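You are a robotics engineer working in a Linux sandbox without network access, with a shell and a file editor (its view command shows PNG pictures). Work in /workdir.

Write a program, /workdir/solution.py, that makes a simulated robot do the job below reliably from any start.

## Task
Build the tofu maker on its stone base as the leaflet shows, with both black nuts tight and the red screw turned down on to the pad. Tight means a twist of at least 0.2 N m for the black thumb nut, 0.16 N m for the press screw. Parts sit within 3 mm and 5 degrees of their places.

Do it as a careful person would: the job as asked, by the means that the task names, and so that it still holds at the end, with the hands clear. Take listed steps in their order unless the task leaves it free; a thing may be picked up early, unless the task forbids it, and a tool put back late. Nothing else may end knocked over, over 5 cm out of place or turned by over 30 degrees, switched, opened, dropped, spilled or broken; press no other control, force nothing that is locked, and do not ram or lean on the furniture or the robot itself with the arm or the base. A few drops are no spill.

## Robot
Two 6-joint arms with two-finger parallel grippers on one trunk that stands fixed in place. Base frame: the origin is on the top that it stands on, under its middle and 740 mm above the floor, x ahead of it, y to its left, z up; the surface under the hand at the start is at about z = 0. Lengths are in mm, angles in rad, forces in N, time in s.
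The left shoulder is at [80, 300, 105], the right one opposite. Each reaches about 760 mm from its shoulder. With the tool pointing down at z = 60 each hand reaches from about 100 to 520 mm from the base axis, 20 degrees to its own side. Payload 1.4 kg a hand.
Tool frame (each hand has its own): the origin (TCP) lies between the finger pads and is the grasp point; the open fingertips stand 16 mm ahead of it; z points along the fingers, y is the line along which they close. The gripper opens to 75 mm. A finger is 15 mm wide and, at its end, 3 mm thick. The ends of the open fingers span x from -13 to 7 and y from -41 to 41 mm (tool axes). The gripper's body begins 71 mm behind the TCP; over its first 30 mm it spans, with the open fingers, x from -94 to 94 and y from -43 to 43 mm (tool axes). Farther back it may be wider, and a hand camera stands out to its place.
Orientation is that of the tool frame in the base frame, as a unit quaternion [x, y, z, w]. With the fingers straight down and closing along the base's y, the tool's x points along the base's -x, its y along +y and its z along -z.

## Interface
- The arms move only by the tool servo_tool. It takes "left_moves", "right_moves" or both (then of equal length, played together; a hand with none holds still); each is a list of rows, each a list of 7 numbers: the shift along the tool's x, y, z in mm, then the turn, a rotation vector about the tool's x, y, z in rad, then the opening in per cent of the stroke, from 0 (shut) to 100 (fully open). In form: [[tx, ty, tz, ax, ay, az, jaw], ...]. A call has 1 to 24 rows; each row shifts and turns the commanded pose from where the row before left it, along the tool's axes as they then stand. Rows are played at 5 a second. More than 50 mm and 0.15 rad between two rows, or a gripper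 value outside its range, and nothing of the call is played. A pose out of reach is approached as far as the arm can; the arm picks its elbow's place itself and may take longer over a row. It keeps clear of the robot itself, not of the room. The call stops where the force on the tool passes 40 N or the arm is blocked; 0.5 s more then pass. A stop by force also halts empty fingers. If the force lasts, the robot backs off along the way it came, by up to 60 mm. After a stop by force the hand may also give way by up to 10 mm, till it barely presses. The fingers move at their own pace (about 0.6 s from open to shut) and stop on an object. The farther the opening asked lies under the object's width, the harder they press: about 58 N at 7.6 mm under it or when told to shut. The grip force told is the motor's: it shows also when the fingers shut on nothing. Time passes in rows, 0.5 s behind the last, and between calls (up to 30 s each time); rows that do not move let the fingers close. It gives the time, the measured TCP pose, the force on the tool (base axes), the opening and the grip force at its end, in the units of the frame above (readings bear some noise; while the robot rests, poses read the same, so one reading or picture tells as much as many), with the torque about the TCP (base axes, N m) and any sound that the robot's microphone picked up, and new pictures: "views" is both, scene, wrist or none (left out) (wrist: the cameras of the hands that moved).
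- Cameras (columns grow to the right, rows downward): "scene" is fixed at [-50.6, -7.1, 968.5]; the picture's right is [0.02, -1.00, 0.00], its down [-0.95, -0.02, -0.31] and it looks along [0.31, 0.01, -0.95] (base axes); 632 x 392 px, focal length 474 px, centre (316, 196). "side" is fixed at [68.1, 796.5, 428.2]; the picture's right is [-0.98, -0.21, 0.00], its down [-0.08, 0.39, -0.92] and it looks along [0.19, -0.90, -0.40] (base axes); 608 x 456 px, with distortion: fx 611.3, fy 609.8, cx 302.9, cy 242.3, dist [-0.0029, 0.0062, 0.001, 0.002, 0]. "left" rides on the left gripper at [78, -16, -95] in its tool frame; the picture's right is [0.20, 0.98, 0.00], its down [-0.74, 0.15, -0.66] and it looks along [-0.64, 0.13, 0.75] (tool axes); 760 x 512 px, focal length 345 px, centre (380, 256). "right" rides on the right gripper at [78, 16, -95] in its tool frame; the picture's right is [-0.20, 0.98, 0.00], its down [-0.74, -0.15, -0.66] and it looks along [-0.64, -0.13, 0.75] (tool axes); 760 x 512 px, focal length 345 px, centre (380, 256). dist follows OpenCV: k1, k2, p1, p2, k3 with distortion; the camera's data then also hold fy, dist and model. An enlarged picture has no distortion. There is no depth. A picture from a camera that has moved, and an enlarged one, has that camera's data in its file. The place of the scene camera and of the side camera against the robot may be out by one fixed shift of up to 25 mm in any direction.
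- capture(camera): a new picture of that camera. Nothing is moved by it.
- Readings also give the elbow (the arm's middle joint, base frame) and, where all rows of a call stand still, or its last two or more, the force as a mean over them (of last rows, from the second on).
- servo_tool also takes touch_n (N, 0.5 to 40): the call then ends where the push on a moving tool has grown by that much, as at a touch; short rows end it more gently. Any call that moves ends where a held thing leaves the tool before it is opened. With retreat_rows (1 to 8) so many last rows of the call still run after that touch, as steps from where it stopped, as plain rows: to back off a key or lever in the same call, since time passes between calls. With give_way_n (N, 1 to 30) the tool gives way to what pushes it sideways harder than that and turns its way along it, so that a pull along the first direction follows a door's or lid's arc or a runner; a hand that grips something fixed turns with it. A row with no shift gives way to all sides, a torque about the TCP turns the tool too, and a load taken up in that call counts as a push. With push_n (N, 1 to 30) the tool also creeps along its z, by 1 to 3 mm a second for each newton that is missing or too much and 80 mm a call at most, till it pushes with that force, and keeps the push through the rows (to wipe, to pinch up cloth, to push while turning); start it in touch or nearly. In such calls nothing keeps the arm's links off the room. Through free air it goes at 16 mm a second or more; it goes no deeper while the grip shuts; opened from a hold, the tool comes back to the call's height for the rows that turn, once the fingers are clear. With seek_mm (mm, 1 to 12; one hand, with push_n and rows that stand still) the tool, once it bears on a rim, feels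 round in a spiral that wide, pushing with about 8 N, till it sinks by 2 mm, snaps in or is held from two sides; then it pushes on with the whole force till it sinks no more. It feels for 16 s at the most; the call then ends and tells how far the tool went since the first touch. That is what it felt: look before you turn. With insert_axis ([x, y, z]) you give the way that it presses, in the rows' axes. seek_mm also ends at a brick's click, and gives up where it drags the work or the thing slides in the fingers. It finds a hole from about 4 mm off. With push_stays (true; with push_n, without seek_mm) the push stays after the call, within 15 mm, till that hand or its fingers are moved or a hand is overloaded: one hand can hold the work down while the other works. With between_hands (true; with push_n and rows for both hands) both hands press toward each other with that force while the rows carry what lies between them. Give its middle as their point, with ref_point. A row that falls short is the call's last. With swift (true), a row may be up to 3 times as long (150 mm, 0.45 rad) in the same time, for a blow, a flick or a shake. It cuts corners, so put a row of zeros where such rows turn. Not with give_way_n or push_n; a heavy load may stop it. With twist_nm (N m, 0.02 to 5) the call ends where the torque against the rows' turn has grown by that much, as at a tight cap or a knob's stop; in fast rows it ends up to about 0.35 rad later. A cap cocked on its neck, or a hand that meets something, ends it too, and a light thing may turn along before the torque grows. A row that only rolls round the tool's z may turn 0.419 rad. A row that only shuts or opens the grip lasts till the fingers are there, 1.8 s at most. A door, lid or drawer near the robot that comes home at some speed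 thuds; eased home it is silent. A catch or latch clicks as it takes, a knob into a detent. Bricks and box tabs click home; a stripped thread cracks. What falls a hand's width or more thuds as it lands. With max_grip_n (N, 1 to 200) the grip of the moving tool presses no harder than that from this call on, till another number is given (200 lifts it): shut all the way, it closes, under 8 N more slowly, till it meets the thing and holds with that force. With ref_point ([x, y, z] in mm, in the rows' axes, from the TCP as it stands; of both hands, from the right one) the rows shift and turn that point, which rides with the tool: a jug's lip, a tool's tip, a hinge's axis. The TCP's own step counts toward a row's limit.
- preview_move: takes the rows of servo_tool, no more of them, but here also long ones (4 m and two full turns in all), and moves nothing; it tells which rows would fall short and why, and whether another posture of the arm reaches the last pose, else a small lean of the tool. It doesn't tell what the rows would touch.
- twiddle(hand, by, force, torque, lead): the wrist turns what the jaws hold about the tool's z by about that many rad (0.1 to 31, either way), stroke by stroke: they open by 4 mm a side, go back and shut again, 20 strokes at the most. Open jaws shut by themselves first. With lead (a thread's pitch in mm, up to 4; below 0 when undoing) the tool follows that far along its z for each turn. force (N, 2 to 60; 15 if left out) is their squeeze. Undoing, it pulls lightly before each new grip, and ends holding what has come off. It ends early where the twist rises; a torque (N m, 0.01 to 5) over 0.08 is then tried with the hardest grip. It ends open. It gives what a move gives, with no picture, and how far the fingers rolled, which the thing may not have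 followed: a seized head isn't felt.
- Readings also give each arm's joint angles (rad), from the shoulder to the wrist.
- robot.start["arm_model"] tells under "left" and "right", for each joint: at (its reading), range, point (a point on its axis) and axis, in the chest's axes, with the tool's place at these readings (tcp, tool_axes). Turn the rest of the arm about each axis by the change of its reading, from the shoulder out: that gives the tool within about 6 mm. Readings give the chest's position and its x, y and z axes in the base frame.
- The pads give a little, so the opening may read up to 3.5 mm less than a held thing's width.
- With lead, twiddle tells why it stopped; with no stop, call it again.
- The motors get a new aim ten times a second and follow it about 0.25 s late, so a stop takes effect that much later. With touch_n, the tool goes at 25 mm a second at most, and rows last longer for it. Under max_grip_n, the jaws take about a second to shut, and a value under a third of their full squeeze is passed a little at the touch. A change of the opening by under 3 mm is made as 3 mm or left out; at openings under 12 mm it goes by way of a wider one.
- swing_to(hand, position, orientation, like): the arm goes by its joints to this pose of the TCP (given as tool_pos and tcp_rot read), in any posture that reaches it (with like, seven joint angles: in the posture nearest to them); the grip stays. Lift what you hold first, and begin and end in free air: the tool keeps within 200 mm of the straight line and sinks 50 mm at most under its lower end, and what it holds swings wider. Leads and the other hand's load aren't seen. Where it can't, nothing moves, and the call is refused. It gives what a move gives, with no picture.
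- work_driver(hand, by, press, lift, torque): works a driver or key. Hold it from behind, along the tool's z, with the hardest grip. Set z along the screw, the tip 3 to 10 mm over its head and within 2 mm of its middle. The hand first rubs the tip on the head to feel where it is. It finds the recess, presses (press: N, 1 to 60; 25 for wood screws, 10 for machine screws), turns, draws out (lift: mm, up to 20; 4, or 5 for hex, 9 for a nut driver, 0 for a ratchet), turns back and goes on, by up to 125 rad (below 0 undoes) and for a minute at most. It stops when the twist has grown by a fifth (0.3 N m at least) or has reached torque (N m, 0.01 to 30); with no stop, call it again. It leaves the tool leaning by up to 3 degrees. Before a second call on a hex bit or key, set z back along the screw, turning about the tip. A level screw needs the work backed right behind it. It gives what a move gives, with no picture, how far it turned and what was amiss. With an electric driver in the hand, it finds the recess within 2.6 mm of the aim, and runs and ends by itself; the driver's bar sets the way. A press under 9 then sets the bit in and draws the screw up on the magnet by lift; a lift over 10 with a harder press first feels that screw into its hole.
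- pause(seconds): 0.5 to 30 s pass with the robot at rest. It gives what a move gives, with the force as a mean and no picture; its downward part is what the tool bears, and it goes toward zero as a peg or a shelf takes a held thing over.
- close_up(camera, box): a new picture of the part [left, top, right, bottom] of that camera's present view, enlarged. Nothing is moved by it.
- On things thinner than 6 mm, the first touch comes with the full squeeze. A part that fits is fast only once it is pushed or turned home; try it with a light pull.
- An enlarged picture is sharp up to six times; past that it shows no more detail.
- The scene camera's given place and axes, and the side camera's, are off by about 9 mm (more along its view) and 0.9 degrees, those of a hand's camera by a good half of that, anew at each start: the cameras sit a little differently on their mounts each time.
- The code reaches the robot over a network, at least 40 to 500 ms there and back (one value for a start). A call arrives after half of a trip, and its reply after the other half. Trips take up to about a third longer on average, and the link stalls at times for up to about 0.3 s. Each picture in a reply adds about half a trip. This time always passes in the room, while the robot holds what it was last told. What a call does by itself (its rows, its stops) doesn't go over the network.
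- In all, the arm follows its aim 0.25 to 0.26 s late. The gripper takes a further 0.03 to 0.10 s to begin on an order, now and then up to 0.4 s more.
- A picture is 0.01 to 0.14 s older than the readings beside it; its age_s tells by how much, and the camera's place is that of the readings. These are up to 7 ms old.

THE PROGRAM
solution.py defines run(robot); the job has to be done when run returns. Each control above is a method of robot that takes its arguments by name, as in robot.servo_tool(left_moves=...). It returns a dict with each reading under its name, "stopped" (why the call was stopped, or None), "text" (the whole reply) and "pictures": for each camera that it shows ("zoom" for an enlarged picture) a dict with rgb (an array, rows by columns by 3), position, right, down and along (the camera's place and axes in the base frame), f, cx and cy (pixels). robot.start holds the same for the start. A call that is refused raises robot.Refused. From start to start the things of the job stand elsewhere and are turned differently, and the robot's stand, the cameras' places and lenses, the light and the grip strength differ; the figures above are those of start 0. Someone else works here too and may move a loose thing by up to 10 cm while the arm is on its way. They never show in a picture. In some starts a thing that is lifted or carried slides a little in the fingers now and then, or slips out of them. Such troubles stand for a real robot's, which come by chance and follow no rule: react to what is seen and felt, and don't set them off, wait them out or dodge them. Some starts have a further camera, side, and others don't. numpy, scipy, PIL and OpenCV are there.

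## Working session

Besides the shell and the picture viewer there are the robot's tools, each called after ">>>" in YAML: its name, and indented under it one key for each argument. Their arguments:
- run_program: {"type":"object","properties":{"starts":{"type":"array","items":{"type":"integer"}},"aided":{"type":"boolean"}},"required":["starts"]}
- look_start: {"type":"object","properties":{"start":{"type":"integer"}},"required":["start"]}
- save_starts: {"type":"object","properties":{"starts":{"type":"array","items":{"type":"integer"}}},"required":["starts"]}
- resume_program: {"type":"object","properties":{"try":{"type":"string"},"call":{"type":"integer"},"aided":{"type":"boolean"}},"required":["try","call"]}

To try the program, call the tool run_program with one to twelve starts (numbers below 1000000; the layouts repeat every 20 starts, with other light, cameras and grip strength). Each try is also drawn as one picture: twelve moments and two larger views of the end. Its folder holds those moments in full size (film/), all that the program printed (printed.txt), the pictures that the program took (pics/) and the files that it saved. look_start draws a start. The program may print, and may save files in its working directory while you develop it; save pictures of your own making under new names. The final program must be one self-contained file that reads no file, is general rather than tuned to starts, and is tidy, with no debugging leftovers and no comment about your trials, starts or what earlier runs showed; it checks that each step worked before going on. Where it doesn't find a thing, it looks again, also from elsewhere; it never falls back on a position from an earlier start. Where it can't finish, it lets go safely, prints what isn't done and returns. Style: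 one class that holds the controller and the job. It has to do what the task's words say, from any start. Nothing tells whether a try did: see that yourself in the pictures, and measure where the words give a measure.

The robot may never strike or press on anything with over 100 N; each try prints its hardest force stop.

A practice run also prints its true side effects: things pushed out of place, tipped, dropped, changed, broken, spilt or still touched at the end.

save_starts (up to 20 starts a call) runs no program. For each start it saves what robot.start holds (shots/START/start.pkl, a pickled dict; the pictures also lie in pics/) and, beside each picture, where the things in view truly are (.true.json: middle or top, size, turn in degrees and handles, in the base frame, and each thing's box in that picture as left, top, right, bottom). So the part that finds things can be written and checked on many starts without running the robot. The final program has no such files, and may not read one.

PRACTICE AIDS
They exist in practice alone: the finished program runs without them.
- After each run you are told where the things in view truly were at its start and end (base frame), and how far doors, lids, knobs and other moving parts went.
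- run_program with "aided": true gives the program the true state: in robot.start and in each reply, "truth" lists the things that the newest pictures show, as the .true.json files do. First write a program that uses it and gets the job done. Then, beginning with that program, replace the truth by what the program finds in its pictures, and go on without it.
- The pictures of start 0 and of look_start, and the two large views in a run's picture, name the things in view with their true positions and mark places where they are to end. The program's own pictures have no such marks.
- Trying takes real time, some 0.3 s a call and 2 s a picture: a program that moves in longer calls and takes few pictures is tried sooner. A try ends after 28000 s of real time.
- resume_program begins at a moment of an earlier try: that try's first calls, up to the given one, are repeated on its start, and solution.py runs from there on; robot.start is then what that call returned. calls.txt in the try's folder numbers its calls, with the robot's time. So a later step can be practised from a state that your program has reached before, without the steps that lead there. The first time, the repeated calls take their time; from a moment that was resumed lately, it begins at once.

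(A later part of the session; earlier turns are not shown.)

View /workdir/start0/pics/000_scene.png

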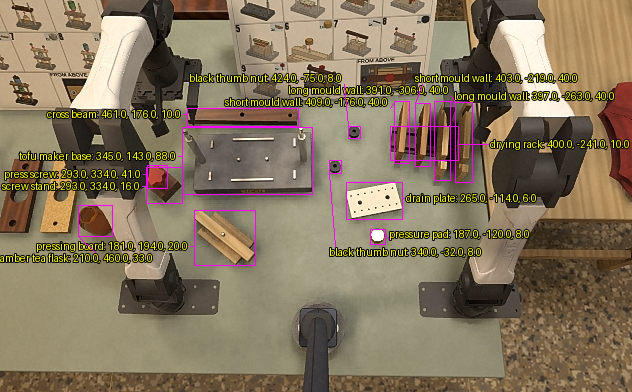

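>>> run_program:
  starts: [40,41,42,43,44,45,46,47,48,49,50,51]
  aided: true

```text
start 40: the program ran to its end; ended at 87 s after 30 calls; force stops 0; side effects: none; picture: runs/027_start40/film.png
truly, at the start (base frame, mm): tofu maker base middle [345.0, 143.0, 88.0], turned -88.0 degrees; drain plate middle [265.0, -114.0, 6.0], turned -78.0 degrees; long mould wall middle [397.0, -263.0, 40.0], turned -8.0 degrees; short mould wall middle [409.0, -176.0, 40.0], turned -8.0 degrees; long mould wall middle [391.0, -306.0, 40.0], turned -8.0 degrees; short mould wall middle [403.0, -219.0, 40.0], turned -8.0 degrees; pressing board middle [181.0, 194.0, 20.0], turned -127.0 degrees; pressure pad middle [187.0, -120.0, 8.0], turned -113.0 degrees; cross beam middle [461.0, 176.0, 10.0], turned -91.0 degrees; black thumb nut middle [340.0, -32.0, 8.0], turned -119.0 degrees; black thumb nut middle [424.0, -75.0, 8.0], turned -83.0 degrees; press screw middle [293.0, 334.0, 41.0], turned -129.0 degrees; drying rack middle [400.0, -241.0, 10.0], turned -8.0 degrees; screw stand middle [293.0, 334.0, 16.0], turned -129.0 degrees; green leaf glass middle [305.0, 460.0, 38.0], turned -90.0 degrees; amber tea flask middle [210.0, 460.0, 33.0], turned -90.0 degrees
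truly, at the end (base frame, mm): tofu maker base middle [345.0, 143.0, 88.0], turned -88.0 degrees; drain plate middle [345.0, 142.0, 38.0], turned 91.0 degrees; long mould wall middle [397.0, -263.0, 40.0], turned -8.0 degrees; short mould wall middle [409.0, -176.0, 40.0], turned -8.0 degrees; long mould wall middle [391.0, -306.0, 40.0], turned -8.0 degrees; short mould wall middle [403.0, -219.0, 40.0], turned -8.0 degrees; pressing board middle [181.0, 194.0, 20.0], turned -127.0 degrees; pressure pad middle [187.0, -120.0, 8.0], turned -113.0 degrees; cross beam middle [461.0, 176.0, 10.0], turned -91.0 degrees; black thumb nut middle [340.0, -32.0, 8.0], turned -119.0 degrees; black thumb nut middle [424.0, -75.0, 8.0], turned -83.0 degrees; press screw middle [293.0, 334.0, 41.0], turned -129.0 degrees; screw stand middle [293.0, 334.0, 16.0], turned -129.0 degrees; drying rack middle [400.0, -241.0, 10.0], turned -8.0 degrees; tofu maker leaflet middle [608.0, -24.0, 133.0], turned -86.0 degrees; green leaf glass middle [305.0, 460.0, 38.0], turned -90.0 degrees
FAIL 30 Trouble('the left arm was stopped on its way: stopped in row 5 (left hand): the held thing left the tool; the commanded pose is now the measured one')

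start 41: the program ran to its end; ended at 1452 s after 554 calls; force stops 0; side effects: none; picture: runs/027_start41/film.png
truly, at the start (base frame, mm): tofu maker base middle [331.0, 126.0, 88.0], turned -90.0 degrees; drain plate middle [260.0, -80.0, 6.0], turned -102.0 degrees; long mould wall middle [324.0, -277.0, 40.0], turned -2.0 degrees; short mould wall middle [327.0, -189.0, 40.0], turned -2.0 degrees; long mould wall middle [323.0, -321.0, 40.0], turned -2.0 degrees; short mould wall middle [325.0, -233.0, 40.0], turned -2.0 degrees; pressing board middle [185.0, 210.0, 20.0], turned -74.0 degrees; pressure pad middle [181.0, -17.0, 8.0], turned -82.0 degrees; cross beam middle [449.0, 133.0, 10.0], turned -89.0 degrees; black thumb nut middle [405.0, -52.0, 8.0], turned -109.0 degrees; black thumb nut middle [456.0, -91.0, 8.0], turned -97.0 degrees; press screw middle [365.0, 339.0, 41.0], turned -98.0 degrees; screw stand middle [365.0, 339.0, 16.0], turned -98.0 degrees; drying rack middle [325.0, -255.0, 10.0], turned -2.0 degrees; green leaf glass middle [305.0, 460.0, 38.0], turned -90.0 degrees; amber tea flask middle [210.0, 460.0, 33.0], turned -90.0 degrees
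truly, at the end (base frame, mm): tofu maker base middle [331.0, 126.0, 88.0], turned -90.0 degrees; drain plate middle [331.0, 126.0, 38.0], turned -91.0 degrees; long mould wall middle [368.0, 126.0, 62.0], turned 90.0 degrees; short mould wall middle [331.0, 65.0, 62.0], turned 179.0 degrees; long mould wall middle [294.0, 126.0, 62.0], turned 89.0 degrees; short mould wall middle [229.0, -3.0, 30.0], turned 90.0 degrees; pressing board middle [332.0, 152.0, 64.0], turned -91.0 degrees; pressure pad middle [332.0, 152.0, 84.0], turned -24.0 degrees; cross beam middle [331.0, 127.0, 152.0], turned -91.0 degrees; black thumb nut middle [330.0, 18.0, 170.0], turned -127.0 degrees; black thumb nut middle [331.0, 234.0, 170.0], turned -44.0 degrees; press screw middle [331.0, 127.0, 163.0], turned -47.0 degrees; green leaf glass middle [305.0, 460.0, 38.0], turned -90.0 degrees; screw stand middle [362.0, 338.0, 16.0], turned -99.0 degrees; amber tea flask middle [210.0, 460.0, 33.0], turned -90.0 degrees; drying rack middle [325.0, -255.0, 10.0], turned -1.0 degrees
ALL DONE

start 42: the program ran to its end; ended at 268 s after 138 calls; force stops 0; side effects: tp drain is still touched; tp base is still touched; picture: runs/027_start42/film.png
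truly, at the start (base frame, mm): tofu maker base middle [334.0, 134.0, 88.0], turned -97.0 degrees; drain plate middle [248.0, -87.0, 6.0], turned -92.0 degrees; long mould wall middle [237.0, -268.0, 40.0], turned -7.0 degrees; short mould wall middle [249.0, -181.0, 40.0], turned -7.0 degrees; long mould wall middle [232.0, -311.0, 40.0], turned -7.0 degrees; short mould wall middle [243.0, -224.0, 40.0], turned -7.0 degrees; pressing board middle [161.0, 127.0, 20.0], turned -105.0 degrees; pressure pad middle [147.0, -17.0, 8.0], turned -107.0 degrees; cross beam middle [447.0, 130.0, 10.0], turned -90.0 degrees; black thumb nut middle [425.0, -68.0, 8.0], turned -66.0 degrees; black thumb nut middle [312.0, -48.0, 8.0], turned -81.0 degrees; press screw middle [354.0, 335.0, 41.0], turned -100.0 degrees; screw stand middle [354.0, 335.0, 16.0], turned -100.0 degrees; green leaf glass middle [305.0, 460.0, 38.0], turned -90.0 degrees; drying rack middle [240.0, -246.0, 10.0], turned -7.0 degrees; amber tea flask middle [210.0, 460.0, 33.0], turned -90.0 degrees
truly, at the end (base frame, mm): tofu maker base middle [334.0, 134.0, 88.0], turned -97.0 degrees; drain plate middle [333.0, 142.0, 51.0], turned 83.0 degrees; long mould wall middle [237.0, -268.0, 40.0], turned -7.0 degrees; short mould wall middle [249.0, -181.0, 40.0], turned -7.0 degrees; long mould wall middle [232.0, -311.0, 40.0], turned -7.0 degrees; short mould wall middle [243.0, -224.0, 40.0], turned -7.0 degrees; pressing board middle [161.0, 127.0, 20.0], turned -105.0 degrees; pressure pad middle [147.0, -17.0, 8.0], turned -107.0 degrees; cross beam middle [447.0, 130.0, 10.0], turned -90.0 degrees; black thumb nut middle [425.0, -68.0, 8.0], turned -66.0 degrees; black thumb nut middle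 [312.0, -48.0, 8.0], turned -81.0 degrees; press screw middle [354.0, 335.0, 41.0], turned -100.0 degrees; screw stand middle [354.0, 335.0, 16.0], turned -100.0 degrees; drying rack middle [240.0, -246.0, 10.0], turned -7.0 degrees; green leaf glass middle [305.0, 460.0, 38.0], turned -90.0 degrees; tofu maker leaflet middle [597.0, -67.0, 133.0], turned -89.0 degrees
FAIL 138 Trouble('the plate does not go in')

start 43: the program ran to its end; ended at 611 s after 287 calls; force stops 0; side effects: tp lid is still touched; picture: runs/027_start43/film.png
truly, at the start (base frame, mm): tofu maker base middle [333.0, 131.0, 88.0], turned -97.0 degrees; drain plate middle [301.0, -75.0, 6.0], turned -85.0 degrees; long mould wall middle [254.0, -268.0, 40.0], turned -15.0 degrees; short mould wall middle [277.0, -183.0, 40.0], turned -15.0 degrees; long mould wall middle [242.0, -310.0, 40.0], turned -15.0 degrees; short mould wall middle [265.0, -226.0, 40.0], turned -15.0 degrees; pressing board middle [178.0, 110.0, 20.0], turned -113.0 degrees; pressure pad middle [210.0, -69.0, 8.0], turned -61.0 degrees; cross beam middle [457.0, 112.0, 10.0], turned -94.0 degrees; black thumb nut middle [437.0, -67.0, 8.0], turned -83.0 degrees; black thumb nut middle [374.0, -72.0, 8.0], turned -103.0 degrees; press screw middle [292.0, 353.0, 41.0], turned -67.0 degrees; screw stand middle [292.0, 353.0, 16.0], turned -67.0 degrees; drying rack middle [259.0, -247.0, 10.0], turned -15.0 degrees; green leaf glass middle [305.0, 460.0, 38.0], turned -90.0 degrees; amber tea flask middle [210.0, 460.0, 33.0], turned -90.0 degrees
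truly, at the end (base frame, mm): tofu maker base middle [333.0, 131.0, 88.0], turned -97.0 degrees; drain plate middle [332.0, 130.0, 38.0], turned -97.0 degrees; long mould wall middle [368.0, 127.0, 62.0], turned 83.0 degrees; short mould wall middle [324.0, 72.0, 74.0], turned 172.0 degrees; long mould wall middle [169.0, -23.0, 6.0], turned -8.0 degrees; short mould wall middle [338.0, 192.0, 62.0], turned 172.0 degrees; pressing board middle [327.0, 131.0, 122.0], turned -97.0 degrees; pressure pad middle [208.0, -79.0, 8.0], turned -63.0 degrees; cross beam middle [457.0, 112.0, 10.0], turned -94.0 degrees; black thumb nut middle [437.0, -67.0, 8.0], turned -83.0 degrees; black thumb nut middle [374.0, -72.0, 8.0], turned -103.0 degrees; press screw middle [292.0, 353.0, 41.0], turned -67.0 degrees; drying rack middle [259.0, -247.0, 10.0], turned -15.0 degrees; screw stand middle [292.0, 353.0, 16.0], turned -67.0 degrees; tofu maker leaflet middle [622.0, -27.0, 133.0], turned -90.0 degrees; green leaf glass middle [305.0, 460.0, 38.0], turned -90.0 degrees
FAIL 287 Trouble('the board does not go in')

start 44: the program ran to its end; ended at 635 s after 305 calls; force stops 0; side effects: tp lid is still touched; picture: runs/027_start44/film.png
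truly, at the start (base frame, mm): tofu maker base middle [341.0, 132.0, 88.0], turned -89.0 degrees; drain plate middle [271.0, -80.0, 6.0], turned -90.0 degrees; long mould wall middle [234.0, -258.0, 40.0], turned 0.0 degrees; short mould wall middle [234.0, -170.0, 40.0], turned 0.0 degrees; long mould wall middle [234.0, -302.0, 40.0], turned 0.0 degrees; short mould wall middle [234.0, -214.0, 40.0], turned 0.0 degrees; pressing board middle [169.0, 125.0, 20.0], turned -80.0 degrees; pressure pad middle [180.0, -81.0, 8.0], turned -117.0 degrees; cross beam middle [447.0, 130.0, 10.0], turned -90.0 degrees; black thumb nut middle [427.0, -30.0, 8.0], turned -98.0 degrees; black thumb nut middle [422.0, -100.0, 8.0], turned -70.0 degrees; press screw middle [176.0, 264.0, 41.0], turned -110.0 degrees; green leaf glass middle [305.0, 460.0, 38.0], turned -90.0 degrees; drying rack middle [234.0, -236.0, 10.0], turned 0.0 degrees; screw stand middle [176.0, 264.0, 16.0], turned -110.0 degrees; amber tea flask middle [210.0, 460.0, 33.0], turned -90.0 degrees
truly, at the end (base frame, mm): tofu maker base middle [341.0, 132.0, 88.0], turned -89.0 degrees; drain plate middle [342.0, 131.0, 38.0], turned -89.0 degrees; long mould wall middle [378.0, 133.0, 62.0], turned -89.0 degrees; short mould wall middle [343.0, 72.0, 74.0], turned -179.0 degrees; long mould wall middle [305.0, 132.0, 62.0], turned 91.0 degrees; short mould wall middle [341.0, 194.0, 62.0], turned -179.0 degrees; pressing board middle [342.0, 134.0, 123.0], turned -89.0 degrees; pressure pad middle [180.0, -81.0, 8.0], turned -117.0 degrees; cross beam middle [447.0, 130.0, 10.0], turned -90.0 degrees; black thumb nut middle [427.0, -30.0, 8.0], turned -98.0 degrees; black thumb nut middle [422.0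, -100.0, 8.0], turned -70.0 degrees; press screw middle [176.0, 264.0, 41.0], turned -110.0 degrees; screw stand middle [176.0, 264.0, 16.0], turned -110.0 degrees; drying rack middle [234.0, -236.0, 10.0], turned 0.0 degrees; tofu maker leaflet middle [591.0, -57.0, 133.0], turned -91.0 degrees; amber tea flask middle [210.0, 460.0, 33.0], turned -90.0 degrees
FAIL 305 Trouble('the board does not go in')

start 45: the program ran to its end; ended at 178 s after 67 calls; force stops 0; side effects: none; picture: runs/027_start45/film.png
truly, at the start (base frame, mm): tofu maker base middle [329.0, 131.0, 88.0], turned -95.0 degrees; drain plate middle [216.0, -99.0, 6.0], turned -104.0 degrees; long mould wall middle [395.0, -271.0, 40.0], turned 4.0 degrees; short mould wall middle [390.0, -183.0, 40.0], turned 4.0 degrees; long mould wall middle [398.0, -315.0, 40.0], turned 4.0 degrees; short mould wall middle [393.0, -227.0, 40.0], turned 4.0 degrees; pressing board middle [164.0, 146.0, 20.0], turned -62.0 degrees; pressure pad middle [133.0, -47.0, 8.0], turned -73.0 degrees; cross beam middle [452.0, 125.0, 10.0], turned -91.0 degrees; black thumb nut middle [414.0, -57.0, 8.0], turned -60.0 degrees; black thumb nut middle [332.0, -41.0, 8.0], turned -61.0 degrees; press screw middle [223.0, 342.0, 41.0], turned -123.0 degrees; drying rack middle [394.0, -249.0, 10.0], turned 4.0 degrees; green leaf glass middle [305.0, 460.0, 38.0], turned -90.0 degrees; screw stand middle [223.0, 342.0, 16.0], turned -123.0 degrees; amber tea flask middle [210.0, 460.0, 33.0], turned -90.0 degrees
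truly, at the end (base frame, mm): tofu maker base middle [329.0, 131.0, 88.0], turned -95.0 degrees; drain plate middle [328.0, 131.0, 38.0], turned -94.0 degrees; long mould wall middle [364.0, 127.0, 62.0], turned -94.0 degrees; short mould wall middle [390.0, -183.0, 40.0], turned 4.0 degrees; long mould wall middle [398.0, -315.0, 40.0], turned 4.0 degrees; short mould wall middle [393.0, -227.0, 40.0], turned 4.0 degrees; pressing board middle [164.0, 146.0, 20.0], turned -62.0 degrees; pressure pad middle [133.0, -47.0, 8.0], turned -73.0 degrees; cross beam middle [452.0, 125.0, 10.0], turned -91.0 degrees; black thumb nut middle [414.0, -57.0, 8.0], turned -60.0 degrees; black thumb nut middle [332.0, -41.0, 8.0], turned -61.0 degrees; press screw middle [223.0, 342.0, 41.0], turned -123.0 degrees; tofu maker leaflet middle [593.0, 68.0, 133.0], turned -91.0 degrees; screw stand middle [223.0, 342.0, 16.0], turned -123.0 degrees; drying rack middle [394.0, -249.0, 10.0], turned 4.0 degrees; green leaf glass middle [305.0, 460.0, 38.0], turned -90.0 degrees
FAIL 67 TypeError("unsupported operand type(s) for -: 'NoneType' and 'float'")

start 46: the program ran to its end; ended at 1248 s after 452 calls; force stops 0; side effects: none; picture: runs/027_start46/film.png
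truly, at the start (base frame, mm): tofu maker base middle [339.0, 141.0, 88.0], turned -94.0 degrees; drain plate middle [293.0, -84.0, 6.0], turned -87.0 degrees; long mould wall middle [243.0, -269.0, 40.0], turned -13.0 degrees; short mould wall middle [262.0, -183.0, 40.0], turned -13.0 degrees; long mould wall middle [233.0, -312.0, 40.0], turned -13.0 degrees; short mould wall middle [253.0, -226.0, 40.0], turned -13.0 degrees; pressing board middle [191.0, 89.0, 20.0], turned -114.0 degrees; pressure pad middle [172.0, -58.0, 8.0], turned -62.0 degrees; cross beam middle [460.0, 119.0, 10.0], turned -88.0 degrees; black thumb nut middle [377.0, -52.0, 8.0], turned -106.0 degrees; black thumb nut middle [430.0, -124.0, 8.0], turned -107.0 degrees; press screw middle [176.0, 263.0, 41.0], turned -60.0 degrees; drying rack middle [248.0, -247.0, 10.0], turned -13.0 degrees; green leaf glass middle [305.0, 460.0, 38.0], turned -90.0 degrees; screw stand middle [176.0, 263.0, 16.0], turned -60.0 degrees; amber tea flask middle [210.0, 460.0, 33.0], turned -90.0 degrees
truly, at the end (base frame, mm): tofu maker base middle [339.0, 141.0, 88.0], turned -94.0 degrees; drain plate middle [340.0, 141.0, 38.0], turned 87.0 degrees; long mould wall middle [376.0, 138.0, 62.0], turned 87.0 degrees; short mould wall middle [336.0, 80.0, 62.0], turned 176.0 degrees; long mould wall middle [302.0, 143.0, 62.0], turned -93.0 degrees; short mould wall middle [342.0, 202.0, 62.0], turned 176.0 degrees; pressing board middle [340.0, 141.0, 100.0], turned 86.0 degrees; pressure pad middle [341.0, 141.0, 120.0], turned -80.0 degrees; cross beam middle [340.0, 142.0, 152.0], turned -94.0 degrees; black thumb nut middle [332.0, 33.0, 170.0], turned -126.0 degrees; black thumb nut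 middle [346.0, 249.0, 170.0], turned -41.0 degrees; press screw middle [176.0, 263.0, 41.0], turned -60.0 degrees; drying rack middle [248.0, -248.0, 10.0], turned -13.0 degrees; screw stand middle [176.0, 263.0, 16.0], turned -60.0 degrees; amber tea flask middle [210.0, 460.0, 33.0], turned -90.0 degrees; green leaf glass middle [305.0, 460.0, 38.0], turned -90.0 degrees
FAIL 452 Trouble('the left arm was stopped on its way: out of reach')

start 47: the program ran to its end; ended at 618 s after 261 calls; force stops 0; side effects: none; picture: runs/027_start47/film.png
truly, at the start (base frame, mm): tofu maker base middle [332.0, 128.0, 88.0], turned -93.0 degrees; drain plate middle [212.0, -36.0, 6.0], turned -87.0 degrees; long mould wall middle [333.0, -264.0, 40.0], turned 14.0 degrees; short mould wall middle [312.0, -179.0, 40.0], turned 14.0 degrees; long mould wall middle [344.0, -307.0, 40.0], turned 14.0 degrees; short mould wall middle [323.0, -222.0, 40.0], turned 14.0 degrees; pressing board middle [180.0, 185.0, 20.0], turned -84.0 degrees; pressure pad middle [118.0, 33.0, 8.0], turned -74.0 degrees; cross beam middle [444.0, 194.0, 10.0], turned -94.0 degrees; black thumb nut middle [451.0, -52.0, 8.0], turned -78.0 degrees; black thumb nut middle [339.0, -42.0, 8.0], turned -101.0 degrees; press screw middle [362.0, 341.0, 41.0], turned -102.0 degrees; screw stand middle [362.0, 341.0, 16.0], turned -102.0 degrees; drying rack middle [328.0, -243.0, 10.0], turned 14.0 degrees; green leaf glass middle [305.0, 460.0, 38.0], turned -90.0 degrees; tofu maker leaflet middle [595.0, -125.0, 133.0], turned -89.0 degrees
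truly, at the end (base frame, mm): tofu maker base middle [332.0, 127.0, 88.0], turned -93.0 degrees; drain plate middle [332.0, 128.0, 38.0], turned -93.0 degrees; long mould wall middle [369.0, 126.0, 62.0], turned -93.0 degrees; short mould wall middle [329.0, 66.0, 62.0], turned 177.0 degrees; long mould wall middle [295.0, 129.0, 62.0], turned 87.0 degrees; short mould wall middle [335.0, 189.0, 62.0], turned 177.0 degrees; pressing board middle [331.0, 128.0, 100.0], turned -92.0 degrees; pressure pad middle [332.0, 128.0, 120.0], turned 57.0 degrees; cross beam middle [444.0, 194.0, 10.0], turned -94.0 degrees; black thumb nut middle [451.0, -52.0, 8.0], turned -78.0 degrees; black thumb nut middle [339.0, -42.0, 8.0], turned -101.0 degrees; press screw middle [362.0, 341.0, 41.0], turned -102.0 degrees; drying rack middle [328.0, -243.0, 10.0], turned 14.0 degrees; screw stand middle [362.0, 341.0, 16.0], turned -102.0 degrees; green leaf glass middle [305.0, 460.0, 38.0], turned -90.0 degrees; tofu maker leaflet middle [595.0, -125.0, 133.0], turned -89.0 degrees
FAIL 261 Trouble('there is no spot where both hands reach the beam')

start 48: the program ran to its end; ended at 448 s after 189 calls; force stops 0; side effects: tp long1 is still touched; picture: runs/027_start48/film.png
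truly, at the start (base frame, mm): tofu maker base middle [332.0, 145.0, 88.0], turned -97.0 degrees; drain plate middle [187.0, -85.0, 6.0], turned -72.0 degrees; long mould wall middle [367.0, -253.0, 40.0], turned 3.0 degrees; short mould wall middle [363.0, -165.0, 40.0], turned 3.0 degrees; long mould wall middle [369.0, -297.0, 40.0], turned 3.0 degrees; short mould wall middle [365.0, -209.0, 40.0], turned 3.0 degrees; pressing board middle [194.0, 75.0, 20.0], turned -100.0 degrees; pressure pad middle [90.0, 27.0, 8.0], turned -67.0 degrees; cross beam middle [447.0, 130.0, 10.0], turned -90.0 degrees; black thumb nut middle [321.0, -47.0, 8.0], turned -72.0 degrees; black thumb nut middle [380.0, -84.0, 8.0], turned -56.0 degrees; press screw middle [402.0, 341.0, 41.0], turned -83.0 degrees; screw stand middle [402.0, 341.0, 16.0], turned -83.0 degrees; drying rack middle [366.0, -231.0, 10.0], turned 3.0 degrees; green leaf glass middle [305.0, 460.0, 38.0], turned -90.0 degrees; amber tea flask middle [210.0, 460.0, 33.0], turned -90.0 degrees
truly, at the end (base frame, mm): tofu maker base middle [332.0, 145.0, 88.0], turned -97.0 degrees; drain plate middle [333.0, 146.0, 38.0], turned -97.0 degrees; long mould wall middle [368.0, 140.0, 62.0], turned 83.0 degrees; short mould wall middle [362.0, -165.0, 40.0], turned 3.0 degrees; long mould wall middle [296.0, 148.0, 82.0], turned -97.0 degrees; short mould wall middle [365.0, -209.0, 40.0], turned 3.0 degrees; pressing board middle [194.0, 75.0, 20.0], turned -100.0 degrees; pressure pad middle [90.0, 27.0, 8.0], turned -67.0 degrees; cross beam middle [447.0, 130.0, 10.0], turned -90.0 degrees; black thumb nut middle [321.0, -47.0, 8.0], turned -72.0 degrees; black thumb nut middle [380.0, -84.0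, 8.0], turned -56.0 degrees; press screw middle [402.0, 341.0, 41.0], turned -83.0 degrees; screw stand middle [402.0, 341.0, 16.0], turned -83.0 degrees; drying rack middle [366.0, -231.0, 10.0], turned 3.0 degrees; tofu maker leaflet middle [579.0, -17.0, 133.0], turned -91.0 degrees; green leaf glass middle [305.0, 460.0, 38.0], turned -90.0 degrees
FAIL 189 Trouble('the long wall does not go in')

start 49: the program ran to its end; ended at 1311 s after 483 calls; force stops 0; side effects: none; picture: runs/027_start49/film.png
truly, at the start (base frame, mm): tofu maker base middle [338.0, 152.0, 88.0], turned -92.0 degrees; drain plate middle [282.0, -81.0, 6.0], turned -93.0 degrees; long mould wall middle [239.0, -274.0, 40.0], turned -2.0 degrees; short mould wall middle [242.0, -186.0, 40.0], turned -2.0 degrees; long mould wall middle [237.0, -318.0, 40.0], turned -2.0 degrees; short mould wall middle [241.0, -230.0, 40.0], turned -2.0 degrees; pressing board middle [181.0, 135.0, 20.0], turned -115.0 degrees; pressure pad middle [214.0, -44.0, 8.0], turned -57.0 degrees; cross beam middle [450.0, 112.0, 10.0], turned -91.0 degrees; black thumb nut middle [420.0, -72.0, 8.0], turned -83.0 degrees; black thumb nut middle [359.0, -55.0, 8.0], turned -69.0 degrees; press screw middle [292.0, 348.0, 41.0], turned -118.0 degrees; screw stand middle [292.0, 348.0, 16.0], turned -118.0 degrees; drying rack middle [240.0, -252.0, 10.0], turned -2.0 degrees; green leaf glass middle [305.0, 460.0, 38.0], turned -90.0 degrees; amber tea flask middle [210.0, 460.0, 33.0], turned -90.0 degrees
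truly, at the end (base frame, mm): tofu maker base middle [337.0, 152.0, 88.0], turned -92.0 degrees; drain plate middle [338.0, 151.0, 38.0], turned -92.0 degrees; long mould wall middle [374.0, 150.0, 62.0], turned -92.0 degrees; short mould wall middle [335.0, 90.0, 62.0], turned 178.0 degrees; long mould wall middle [300.0, 153.0, 62.0], turned 88.0 degrees; short mould wall middle [339.0, 212.0, 62.0], turned 178.0 degrees; pressing board middle [336.0, 150.0, 100.0], turned -92.0 degrees; pressure pad middle [336.0, 150.0, 120.0], turned -78.0 degrees; cross beam middle [337.0, 152.0, 152.0], turned -92.0 degrees; black thumb nut middle [341.0, 260.0, 170.0], turned -19.0 degrees; black thumb nut middle [334.0, 44.0, 170.0], turned -25.0 degrees; press screw middle [337.0, 152.0, 163.0], turned -102.0 degrees; screw stand middle [289.0, 348.0, 16.0], turned -117.0 degrees; green leaf glass middle [305.0, 460.0, 38.0], turned -90.0 degrees; amber tea flask middle [210.0, 460.0, 33.0], turned -90.0 degrees; drying rack middle [240.0, -252.0, 10.0], turned -2.0 degrees
ALL DONE

start 50: the program ran to its end; ended at 666 s after 296 calls; force stops 0; side effects: none; picture: runs/027_start50/film.png
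truly, at the start (base frame, mm): tofu maker base middle [349.0, 130.0, 88.0], turned -90.0 degrees; drain plate middle [224.0, -18.0, 6.0], turned -90.0 degrees; long mould wall middle [316.0, -269.0, 40.0], turned 5.0 degrees; short mould wall middle [307.0, -182.0, 40.0], turned 5.0 degrees; long mould wall middle [320.0, -313.0, 40.0], turned 5.0 degrees; short mould wall middle [311.0, -226.0, 40.0], turned 5.0 degrees; pressing board middle [216.0, 187.0, 20.0], turned -84.0 degrees; pressure pad middle [160.0, -8.0, 8.0], turned -70.0 degrees; cross beam middle [447.0, 130.0, 10.0], turned -90.0 degrees; black thumb nut middle [439.0, -38.0, 8.0], turned -86.0 degrees; black thumb nut middle [293.0, -69.0, 8.0], turned -81.0 degrees; press screw middle [329.0, 346.0, 41.0], turned -76.0 degrees; screw stand middle [329.0, 346.0, 16.0], turned -76.0 degrees; drying rack middle [313.0, -248.0, 10.0], turned 5.0 degrees; green leaf glass middle [305.0, 460.0, 38.0], turned -90.0 degrees; pale upper shelf middle [270.0, 552.0, 7.0], turned 0.0 degrees
truly, at the end (base frame, mm): tofu maker base middle [332.0, 88.0, 88.0], turned -75.0 degrees; drain plate middle [332.0, 89.0, 38.0], turned -75.0 degrees; long mould wall middle [374.0, 99.0, 63.0], turned -75.0 degrees; short mould wall middle [355.0, 31.0, 75.0], turned -166.0 degrees; long mould wall middle [301.0, 80.0, 63.0], turned 104.0 degrees; short mould wall middle [326.0, 149.0, 79.0], turned -166.0 degrees; pressing board middle [153.0, 135.0, 20.0], turned -85.0 degrees; pressure pad middle [337.0, 116.0, 52.0], turned -99.0 degrees; cross beam middle [447.0, 130.0, 10.0], turned -90.0 degrees; black thumb nut middle [439.0, -38.0, 8.0], turned -86.0 degrees; black thumb nut middle [293.0, -69.0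, 8.0], turned -81.0 degrees; press screw middle [329.0, 346.0, 41.0], turned -76.0 degrees; drying rack middle [313.0, -247.0, 10.0], turned 5.0 degrees; screw stand middle [329.0, 346.0, 16.0], turned -76.0 degrees; tofu maker leaflet middle [600.0, -58.0, 133.0], turned -86.0 degrees; green leaf glass middle [305.0, 460.0, 38.0], turned -90.0 degrees
FAIL 296 Trouble('there is no spot where both hands reach the beam')

start 51: the program ran to its end; ended at 304 s after 143 calls; force stops 0; side effects: tp long0 is still touched; picture: runs/027_start51/film.png
truly, at the start (base frame, mm): tofu maker base middle [339.0, 149.0, 88.0], turned -89.0 degrees; drain plate middle [301.0, -72.0, 6.0], turned -82.0 degrees; long mould wall middle [279.0, -270.0, 40.0], turned 12.0 degrees; short mould wall middle [261.0, -184.0, 40.0], turned 12.0 degrees; long mould wall middle [288.0, -313.0, 40.0], turned 12.0 degrees; short mould wall middle [270.0, -227.0, 40.0], turned 12.0 degrees; pressing board middle [166.0, 137.0, 20.0], turned -115.0 degrees; pressure pad middle [154.0, -35.0, 8.0], turned -121.0 degrees; cross beam middle [448.0, 153.0, 10.0], turned -88.0 degrees; black thumb nut middle [449.0, -19.0, 8.0], turned -80.0 degrees; black thumb nut middle [404.0, -91.0, 8.0], turned -82.0 degrees; press screw middle [240.0, 328.0, 41.0], turned -83.0 degrees; drying rack middle [275.0, -249.0, 10.0], turned 12.0 degrees; screw stand middle [239.0, 328.0, 16.0], turned -83.0 degrees; green leaf glass middle [305.0, 460.0, 38.0], turned -90.0 degrees; amber tea flask middle [210.0, 460.0, 33.0], turned -90.0 degrees
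truly, at the end (base frame, mm): tofu maker base middle [339.0, 149.0, 88.0], turned -89.0 degrees; drain plate middle [305.0, -72.0, 6.0], turned -81.0 degrees; long mould wall middle [376.0, 149.0, 79.0], turned -89.0 degrees; short mould wall middle [261.0, -184.0, 40.0], turned 12.0 degrees; long mould wall middle [288.0, -313.0, 40.0], turned 12.0 degrees; short mould wall middle [270.0, -227.0, 40.0], turned 12.0 degrees; pressing board middle [166.0, 137.0, 20.0], turned -115.0 degrees; pressure pad middle [154.0, -35.0, 8.0], turned -121.0 degrees; cross beam middle [448.0, 153.0, 10.0], turned -88.0 degrees; black thumb nut middle [449.0, -19.0, 8.0], turned -80.0 degrees; black thumb nut middle [404.0, -91.0, 8.0], turned -82.0 degrees; press screw middle [240.0, 328.0, 41.0], turned -83.0 degrees; screw stand middle [239.0, 328.0, 16.0], turned -83.0 degrees; drying rack middle [275.0, -249.0, 10.0], turned 12.0 degrees; tofu maker leaflet middle [594.0, -62.0, 133.0], turned -86.0 degrees; green leaf glass middle [305.0, 460.0, 38.0], turned -90.0 degrees
FAIL 143 Trouble('the long wall does not go in')
```

```bash
cd /workdir/runs; tail -n 22 027_start40/log.txt | cut -c1-220; echo ------45; tail -n 22 027_start45/log.txt | cut -c1-220; echo -----46; tail -n 20 027_start46/log.txt | cut -c1-260
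```

```text
#24 left at [169.8   1.3  45.7] miss [-0.4 -0.6 -1.   0.3  0.2  0.3] F [-0.8  0.   2.6] 
  #25 t=74.0 seen B48 P82 Bd80 Pd88 N84
#25 left at [168.6   1.1  20.2] miss [ 1.5  0.1 -0.5 -0.  -0.3 -0.1] F [0.  0.6 1.6] 
  #27 held plate 0.86 op 58.5 grip 58.4 [ 0.4  0.  -0.2  0.2 -0.1  0.1] 
  #27 t=78.1 seen B54 Bd78 Pd82 N81 St90
#27 left at [167.8   2.4  51.9] miss [ 0.3 -1.8  2.5 -0.3 -0.   0.2] F [-0.1 -0.2 -1.5] 
#28 left at [169.2   3.4 145. ] miss [-0.5 -0.3  0.7 -0.3 -0.1 -0.1] F [-1.5  3.8 -1.8] 
#29 left at [346.6 145.1 144.7] miss [-1.4 -0.3  1.1  0.1  0.3 -0.2] F [-4.9  2.  -3.9] 
  #30 TEXT ['stopped in row 5 (left hand): the held thing left the tool; the commanded pose is now the measured one']
#30 left at [344.7 140.8  74.7] miss [ 0.5  4.  -3.9  0.3 -0.1  0.2] F [-0.9  0.8  0.5] stopped in row 5 (left hand): the held thing left the tool; the commanded pose is now the measured one
Traceback (most recent call last):
  File "solution.py", line 1703, in run
    s.set_in('plate',s.plate_place); s.dump('plate')
    ~~~~~~~~^^^^^^^^^^^^^^^^^^^^^^^
  File "solution.py", line 1459, in set_in
    done = self.lower(self.left, lambda: goal() @ hold.put)
  File "solution.py", line 1388, in lower
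    self.travel(arm, self.tool_for(arm, goal(), spec.entry + 10), look=True)
    ~~~~~~~~~~~^^^^^^^^^^^^^^^^^^^^^^^^^^^^^^^^^^^^^^^^^^^^^^^^^^^^^^^^^^^^^
  File "solution.py", line 1259, in travel
    raise Trouble("the %s arm was stopped on its way: %s" % (arm.hand, arm.stopped))
<run_path>.Trouble: the left arm was stopped on its way: stopped in row 5 (left hand): the held thing left the tool; the commanded pose is now the measured one
------45
  #65 t=174.2 seen B66 P87 Bd80 Bm93 St86
   sunk [-1.3  0.   0.9  0.8 -0.   0.3] [-2.2  3.9 -0.4]
Traceback (most recent call last):
  File "solution.py", line 1704, in run
    for side in (1,-1): s.set_in('long wall',lambda:s.long_wall_place(side))
                        ~~~~~~~~^^^^^^^^^^^^^^^^^^^^^^^^^^^^^^^^^^^^^^^^^^^^
  File "solution.py", line 1462, in set_in
    self.let_go(self.left, HOLDS[kind].gape, self.offset_from(self.left, goal())[2])
    ~~~~~~~~~~~^^^^^^^^^^^^^^^^^^^^^^^^^^^^^^^^^^^^^^^^^^^^^^^^^^^^^^^^^^^^^^^^^^^^^
  File "solution.py", line 1342, in let_go
    self.glide(arm, true_pose(arm, self.lifted(arm, arm.tool.local, arm.tool.local[2, 3] + 35, arm.angles)), 10, look=True)
                    ~~~~~~~~~^^^^^^^^^^^^^^^^^^^^^^^^^^^^^^^^^^^^^^^^^^^^^^^^^^^^^^^^^^^^^^^^^^^^^^^^^^^^^^
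  File "solution.py", line 706, in true_pose
    bent = forward(arm.linkage, angles + error_terms(arm, angles, way) @ arm.error)[0]
                                         ~~~~~~~~~~~^^^^^^^^^^^^^^^^^^
  File "solution.py", line 686, in error_terms
    T, points, axes = forward(arm.linkage, angles)
                      ~~~~~~~^^^^^^^^^^^^^^^^^^^^^
  File "solution.py", line 626, in forward
    for point, axis, change in zip(linkage.point, linkage.axis, angles - linkage.at):
                                                                ~~~~~~~^~~~~~~~~~~~
TypeError: unsupported operand type(s) for -: 'NoneType' and 'float'
-----46
#450 left at [175.9 265.9 125.7] miss [-0.   0.1  4.9 -0.1 -0.8 -0. ] F [-0.3 -0.3 -2.7] 
#451 left at [173.9 262.3 283.9] miss [ 2.   3.8  3.  -0.2 -0.5  1.2] F [-1.6  1.3 -0.2] 
  #452 TEXT ["left hand out of reach, approached as far as the arm can: row 2 (row 2: the arm can't take that pose from this posture; short by 7.0 mm and 0.087 rad)"]
#452 left at [185.1 273.2 295.7] miss [ 153.9 -131.6   -8.8    9.9   31.8    3.4] F [-0.3 -0.4  0.3] out of reach
Traceback (most recent call last):
  File "solution.py", line 1712, in run
    s.screw_on('screw',s.screw_place)
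    ~~~~~~~~~~^^^^^^^^^^^^^^^^^^^^^^^
  File "solution.py", line 1570, in screw_on
    self.start_thread(arm, seat)
    ~~~~~~~~~~~~~~~~~^^^^^^^^^^^
  File "solution.py", line 1508, in start_thread
    if self.lower(arm, lambda: self.facing(arm, seat(), 0, first)):
       ~~~~~~~~~~^^^^^^^^^^^^^^^^^^^^^^^^^^^^^^^^^^^^^^^^^^^^^^^^^
  File "solution.py", line 1388, in lower
    self.travel(arm, self.tool_for(arm, goal(), spec.entry + 10), look=True)
    ~~~~~~~~~~~^^^^^^^^^^^^^^^^^^^^^^^^^^^^^^^^^^^^^^^^^^^^^^^^^^^^^^^^^^^^^
  File "solution.py", line 1259, in travel
    raise Trouble("the %s arm was stopped on its way: %s" % (arm.hand, arm.stopped))
<run_path>.Trouble: the left arm was stopped on its way: out of reach
```

```bash
cd /workdir/runs && for k in 40 41 42 43 44 45 46 47 48 49 50 51; do echo "== $k"; grep -E "^(PICK|SET)|SLID|left the tool|stopped" 027_start$k/log.txt | cut -c1-130 | grep -v "^PICK" | head -30; done
```

```text
== 40
  #30 TEXT ['stopped in row 5 (left hand): the held thing left the tool; the commanded pose is now the measured one']
#30 left at [344.7 140.8  74.7] miss [ 0.5  4.  -3.9  0.3 -0.1  0.2] F [-0.9  0.8  0.5] stopped in row 5 (left hand): the held thi
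    raise Trouble("the %s arm was stopped on its way: %s" % (arm.hand, arm.stopped))
<run_path>.Trouble: the left arm was stopped on its way: stopped in row 5 (left hand): the held thing left the tool; the commanded
== 41
SET plate True [ 0.6 -0.9  0.1 -0.3  0.2  0.3]
SET long wall True [-1.   0.   0.3 -0.2  0.6 -0.4]
SET long wall True [ 0.7  1.2 -0.6 -0.9  0.3 -0. ]
  #143 held short wall 0.86 op 10.7 grip 52.0 [ 1.4  0.1 14.3 -0.8 -0.8 -0.3] SLID
SET short wall True [-0.6 -0.4  0.8  0.   0.3  0.1]
  #200 TEXT ['stopped in row 7 (left hand): the held thing left the tool; the commanded pose is now the measured one']
#200 left at [230.9   0.1  93.7] miss [-1.  -0.3  0.8 -0.2  0.   0.2] F [-1.3 -0.7 -2.9] stopped in row 7 (left hand): the held th
SET short wall True [-0.8  0.4 -0.4 -0.   0.2 -0. ]
SET board True [-4.2  3.3 -3.9 -1.2  3.2  2.5]
SET pad True [ 1.3 -0.3  0.1 -0.   0.   0.4]
SET beam True [-0.6  0.5  0.1  0.1  0.3 -0.1]
  #328 TEXT ['stopped in row 4 (left hand): the torque grew by the amount asked; the commanded pose is now the measured one']
swing -120 stopped in row 4 (left hand): the torque grew by the amount asked; the commanded pose is now the measured one [ -3.6  -
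  #396 TEXT ['stopped in row 1 (left hand): the held thing left the tool; the commanded pose is now the measured one']
swing -120 stopped in row 1 (left hand): the held thing left the tool; the commanded pose is now the measured one [ -9.7  -8.9  12
  #447 TEXT ['stopped in row 4 (left hand): the torque grew by the amount asked; the commanded pose is now the measured one']
swing -120 stopped in row 4 (left hand): the torque grew by the amount asked; the commanded pose is now the measured one [ -3.7  -
  #532 TEXT ['stopped in row 18 (left hand): the torque grew by the amount asked; the commanded pose is now the measured one']
swing -120 stopped in row 18 (left hand): the torque grew by the amount asked; the commanded pose is now the measured one [-0.  -2
== 42
== 43
  #18 held plate 0.91 op 58.5 grip 57.2 [ 1.9  0.   8.   0.1  0.7 -0.4] SLID
SET plate True [-0.5 -0.3  0.  -0.2  0.2  0.5]
SET long wall True [ 0.4 -0.  -0.4  0.2  0.   0.3]
  #86 TEXT ['stopped in row 7 (left hand): the held thing left the tool; the commanded pose is now the measured one']
#86 left at [172.4 -20.3  89.6] miss [-0.9  0.1  0.7 -0.1  0.   0.1] F [ 0.   0.  -2.4] stopped in row 7 (left hand): the held thi
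  #89 held long wall 0.46 op 0.0 grip 43.2 [11.  -1.4  8.9  0.6  2.5 -0.5] SLID
  #94 held long wall 0.48 op 0.0 grip 43.3 [ 3.3 -2.4 24.5  0.7  6.4 -1.7] SLID
SET long wall True [-5.8  6.6 -0.9  6.2 -0.3  0.7]
  #107 held short wall 0.81 op 11.0 grip 58.6 [-2.3  0.1 -2.9  0.9 17.8 -0.1] SLID
  #108 held short wall 0.77 op 11.0 grip 59.0 [-3.3 -0.2 -2.3 -0.2 20.3  0.4] SLID
  #123 held short wall 0.89 op 11.1 grip 58.7 [11.  -0.  -7.1 -0.5 -6.1 -0.3] SLID
SET short wall True [-0.   1.9  0.9  1.8 -0.9  1.4]
SET short wall True [ 2.6 -0.5  0.2  0.3 -0.5  0.2]
== 44
SET plate True [-0.3 -0.6  0.2 -0.2  0.2 -0.3]
SET long wall True [-0.2 -0.  -0.2  0.1  0.3  0.1]
SET long wall True [ 1.  -0.9 -0.8 -0.4 -0.4 -0.5]
SET short wall True [-0.4  0.7  2.3 -0.3  0.6 -0.1]
SET short wall True [ 0.3  0.  -0.  -0.   0.2  0.4]
== 45
SET plate True [ 0.5 -0.6 -0.1 -0.2  0.   0.4]
== 46
SET plate True [ 0.6 -0.2 -0.  -0.1  0.1  0.2]
SET long wall True [-0.7  0.  -0.1  0.7  0.1 -0. ]
SET long wall True [ 0.6 -0.3 -0.5 -0.   0.   0.2]
SET short wall True [-0.1  0.  -0.7 -0.2  0.2  0.2]
SET short wall True [-0.2  0.4 -0.2  0.2 -0.2  0.4]
SET board True [ 0.5  1.2 -0.6  0.2  1.  -0.1]
SET pad True [ 0.4 -1.  -0.6  0.2  0.1  0.1]
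SET beam True [ 0.8  0.4  0.1 -0.2 -2.  -0.3]
  #337 TEXT ['stopped in row 1 (left hand): the held thing left the tool; the commanded pose is now the measured one']
swing -120 stopped in row 1 (left hand): the held thing left the tool; the commanded pose is now the measured one [ -3.7  -5.7  11
  #421 TEXT ['stopped in row 4 (left hand): the torque grew by the amount asked; the commanded pose is now the measured one']
swing -120 stopped in row 4 (left hand): the torque grew by the amount asked; the commanded pose is now the measured one [ -0.1  -
    raise Trouble("the %s arm was stopped on its way: %s" % (arm.hand, arm.stopped))
<run_path>.Trouble: the left arm was stopped on its way: out of reach
== 47
SET plate True [-0.7  0.1  0.4 -0.   0.1  0. ]
SET long wall True [ 0.4 -0.  -0.7  0.6 -0.  -0.4]
SET long wall True [-0.6 -0.3 -0.5 -0.3 -0.   0.3]
SET short wall True [0.  0.2 0.1 0.  0.8 0.1]
SET short wall True [ 0.1  0.   0.3  0.3  0.  -0.2]
SET board True [ 0.2  0.1 -0.2 -0.  -0.3  0.3]
SET pad True [ 0.  -0.6  0.1  0.5  0.5  0. ]
== 48
SET plate True [-0.3  0.8  0.6  0.  -0.   0. ]
  #36 held long wall 0.74 op 11.1 grip 59.7 [ 3.7  0.6  3.   0.3  1.  -0.4] SLID
SET long wall True [-1.1  0.1 -0.5  0.3 -0.1  0.2]
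  #90 held long wall 0.89 op 11.1 grip 59.9 [ 1.3 -0.4  3.9  0.2 -1.9  0.1] SLID
== 49
SET plate True [ 0.5 -0.7  0.8  0.1  0.1 -0.2]
SET long wall True [ 0.3 -0.   0.3  0.7  0.1 -0.6]
SET long wall True [-0.8 -1.2  0.1  0.2  0.2  0. ]
SET short wall True [ 0.5  3.7  0.3  3.3  0.1 -0.1]
SET short wall True [ 0.8  2.7 -0.   2.7 -0.  -0. ]
SET board True [-0.7 -1.  -0.3 -0.2 -0.6 -0. ]
SET pad True [ 0.3 -0.6 -0.5  0.7  0.6 -0.2]
SET beam True [-0.1  0.1  0.2  0.1 -0.4 -0.2]
  #315 TEXT ['stopped in row 4 (left hand): the torque grew by the amount asked; the commanded pose is now the measured one']
swing -120 stopped in row 4 (left hand): the torque grew by the amount asked; the commanded pose is now the measured one [ -7.2  -
  #389 TEXT ['stopped in row 5 (left hand): the torque grew by the amount asked; the commanded pose is now the measured one']
swing -120 stopped in row 5 (left hand): the torque grew by the amount asked; the commanded pose is now the measured one [ 4.7 -3.
  #461 TEXT ['stopped in row 18 (left hand): the torque grew by the amount asked; the commanded pose is now the measured one']
swing -120 stopped in row 18 (left hand): the torque grew by the amount asked; the commanded pose is now the measured one [-0.2 -2
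== 50
SET plate True [-0.8  0.2 -0.1 -0.2  0.1  0. ]
  #32 held long wall 0.77 op 11.1 grip 54.8 [ 0.3  0.2  3.7 -0.2 -1.6 -0.2] SLID
SET long wall True [-0.9 -0.3 -0.8 -0.3  0.3 -0.4]
SET long wall True [-0.2 -0.9 -0.7 -0.4  0.2 -0. ]
SET short wall True [ 0.9  0.1 -1.1 -0.1 -0.3  0. ]
SET short wall True [ 0.4 -1.7  2.7 -3.7 -0.3 -0. ]
  #197 held board 0.48 op 0.0 grip 42.5 [ 2.1  0.7 -7.3 -3.5  0.7  0.5] SLID
  #198 held board 0.52 op 0.0 grip 42.6 [ 3.7  0.3  9.2  1.4  0.5 -0.1] SLID
  #199 held board 0.50 op 0.0 grip 42.8 [ 4.6 -0.1  7.2 -0.3  1.2  0.1] SLID
  #201 held board 0.53 op 0.0 grip 42.3 [ 3.6  0.4 -7.  -0.1  0.4 -0.5] SLID
  #203 held board 0.51 op 0.0 grip 42.4 [ 7.5  1.3 -8.7  1.6 -1.2 -0.3] SLID
  #205 held board 0.57 op 0.0 grip 42.3 [ 2.7 -1.1 -5.2 -1.  -0.8 -0.1] SLID
  #215 held board 0.61 op 0.0 grip 41.9 [ -6.6  -0.1 -22.6   2.3   0.3  -0.2] SLID
  #220 held board 0.57 op 0.0 grip 42.3 [12.4 -2.6 -2.2  2.  -0.7  0. ] SLID
  #225 held board 0.58 op 0.0 grip 42.7 [-0.1 -0.8  4.2  1.9 -1.9  0.7] SLID
  #230 held board 0.53 op 0.0 grip 42.5 [-6.5 -0.8 17.   1.9 -1.3  0.9] SLID
  #231 held board 0.49 op 0.0 grip 42.4 [-7.3  1.3  0.5 -1.  -5.   1.8] SLID
  #232 held board 0.55 op 0.0 grip 42.2 [-7.2  1.5  0.4 -0.7 -2.3  1.4] SLID
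  #233 held board 0.58 op 0.0 grip 42.0 [-9.3  0.3  0.4 -0.4 -0.5  0.3] SLID
  #236 held board 0.59 op 0.0 grip 42.9 [-5.   1.2 -0.9 -1.  -1.1 -0.3] SLID
  #240 held board 0.49 op 0.0 grip 42.2 [  6.1  -0.  -10.8  -1.3  -0.3   0.8] SLID
  #242 held board 0.50 op 0.0 grip 42.1 [ 2.8  0.6 -9.8 -0.2 -0.9  0.5] SLID
  #244 held board 0.57 op 0.0 grip 41.6 [-1.5 -0.9 -6.2  6.4  1.6  0.9] SLID
  #245 held board 0.61 op 0.0 grip 42.3 [ 5.7 -1.5 -5.4  0.  -1.1 -0.1] SLID
  #249 held board 0.59 op 0.0 grip 42.2 [-3.1 -0.7 -3.7 -0.1 -1.8 -0.2] SLID
  #254 held board 0.49 op 0.0 grip 42.4 [24.8 -2.  -2.   1.8 -2.3  1.4] SLID
  #259 held board 0.48 op 0.0 grip 42.1 [12.4 -0.5 -0.1 -0.5 -2.7 -3.8] SLID
  #264 held board 0.48 op 0.0 grip 41.9 [ 0.8  0.2  0.5  4.9  3.8 -2.3] SLID
  #269 held board 0.48 op 0.0 grip 42.3 [-6.9  0.  10.7  2.6  6.6 -2.6] SLID
SET board True [ 0.3 -6.6 -1.  -0.2  0.   0.2]
== 51
  #12 TEXT ['stopped in row 7 (left hand): the held thing left the tool; the commanded pose is now the measured one']
#12 left at [300.5 -67.6  56.8] miss [-0.4  0.3 -0.8  0.1  0.2  0.3] F [-0.1 -0.5  0.7] stopped in row 7 (left hand): the held thi
SET plate True [-1.2  0.4 -0.1  0.1 -0.1  0.3]
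  #49 held long wall 0.86 op 11.0 grip 59.0 [ 1.  -0.2  5.5 -0.5 -0.  -0.2] SLID
```

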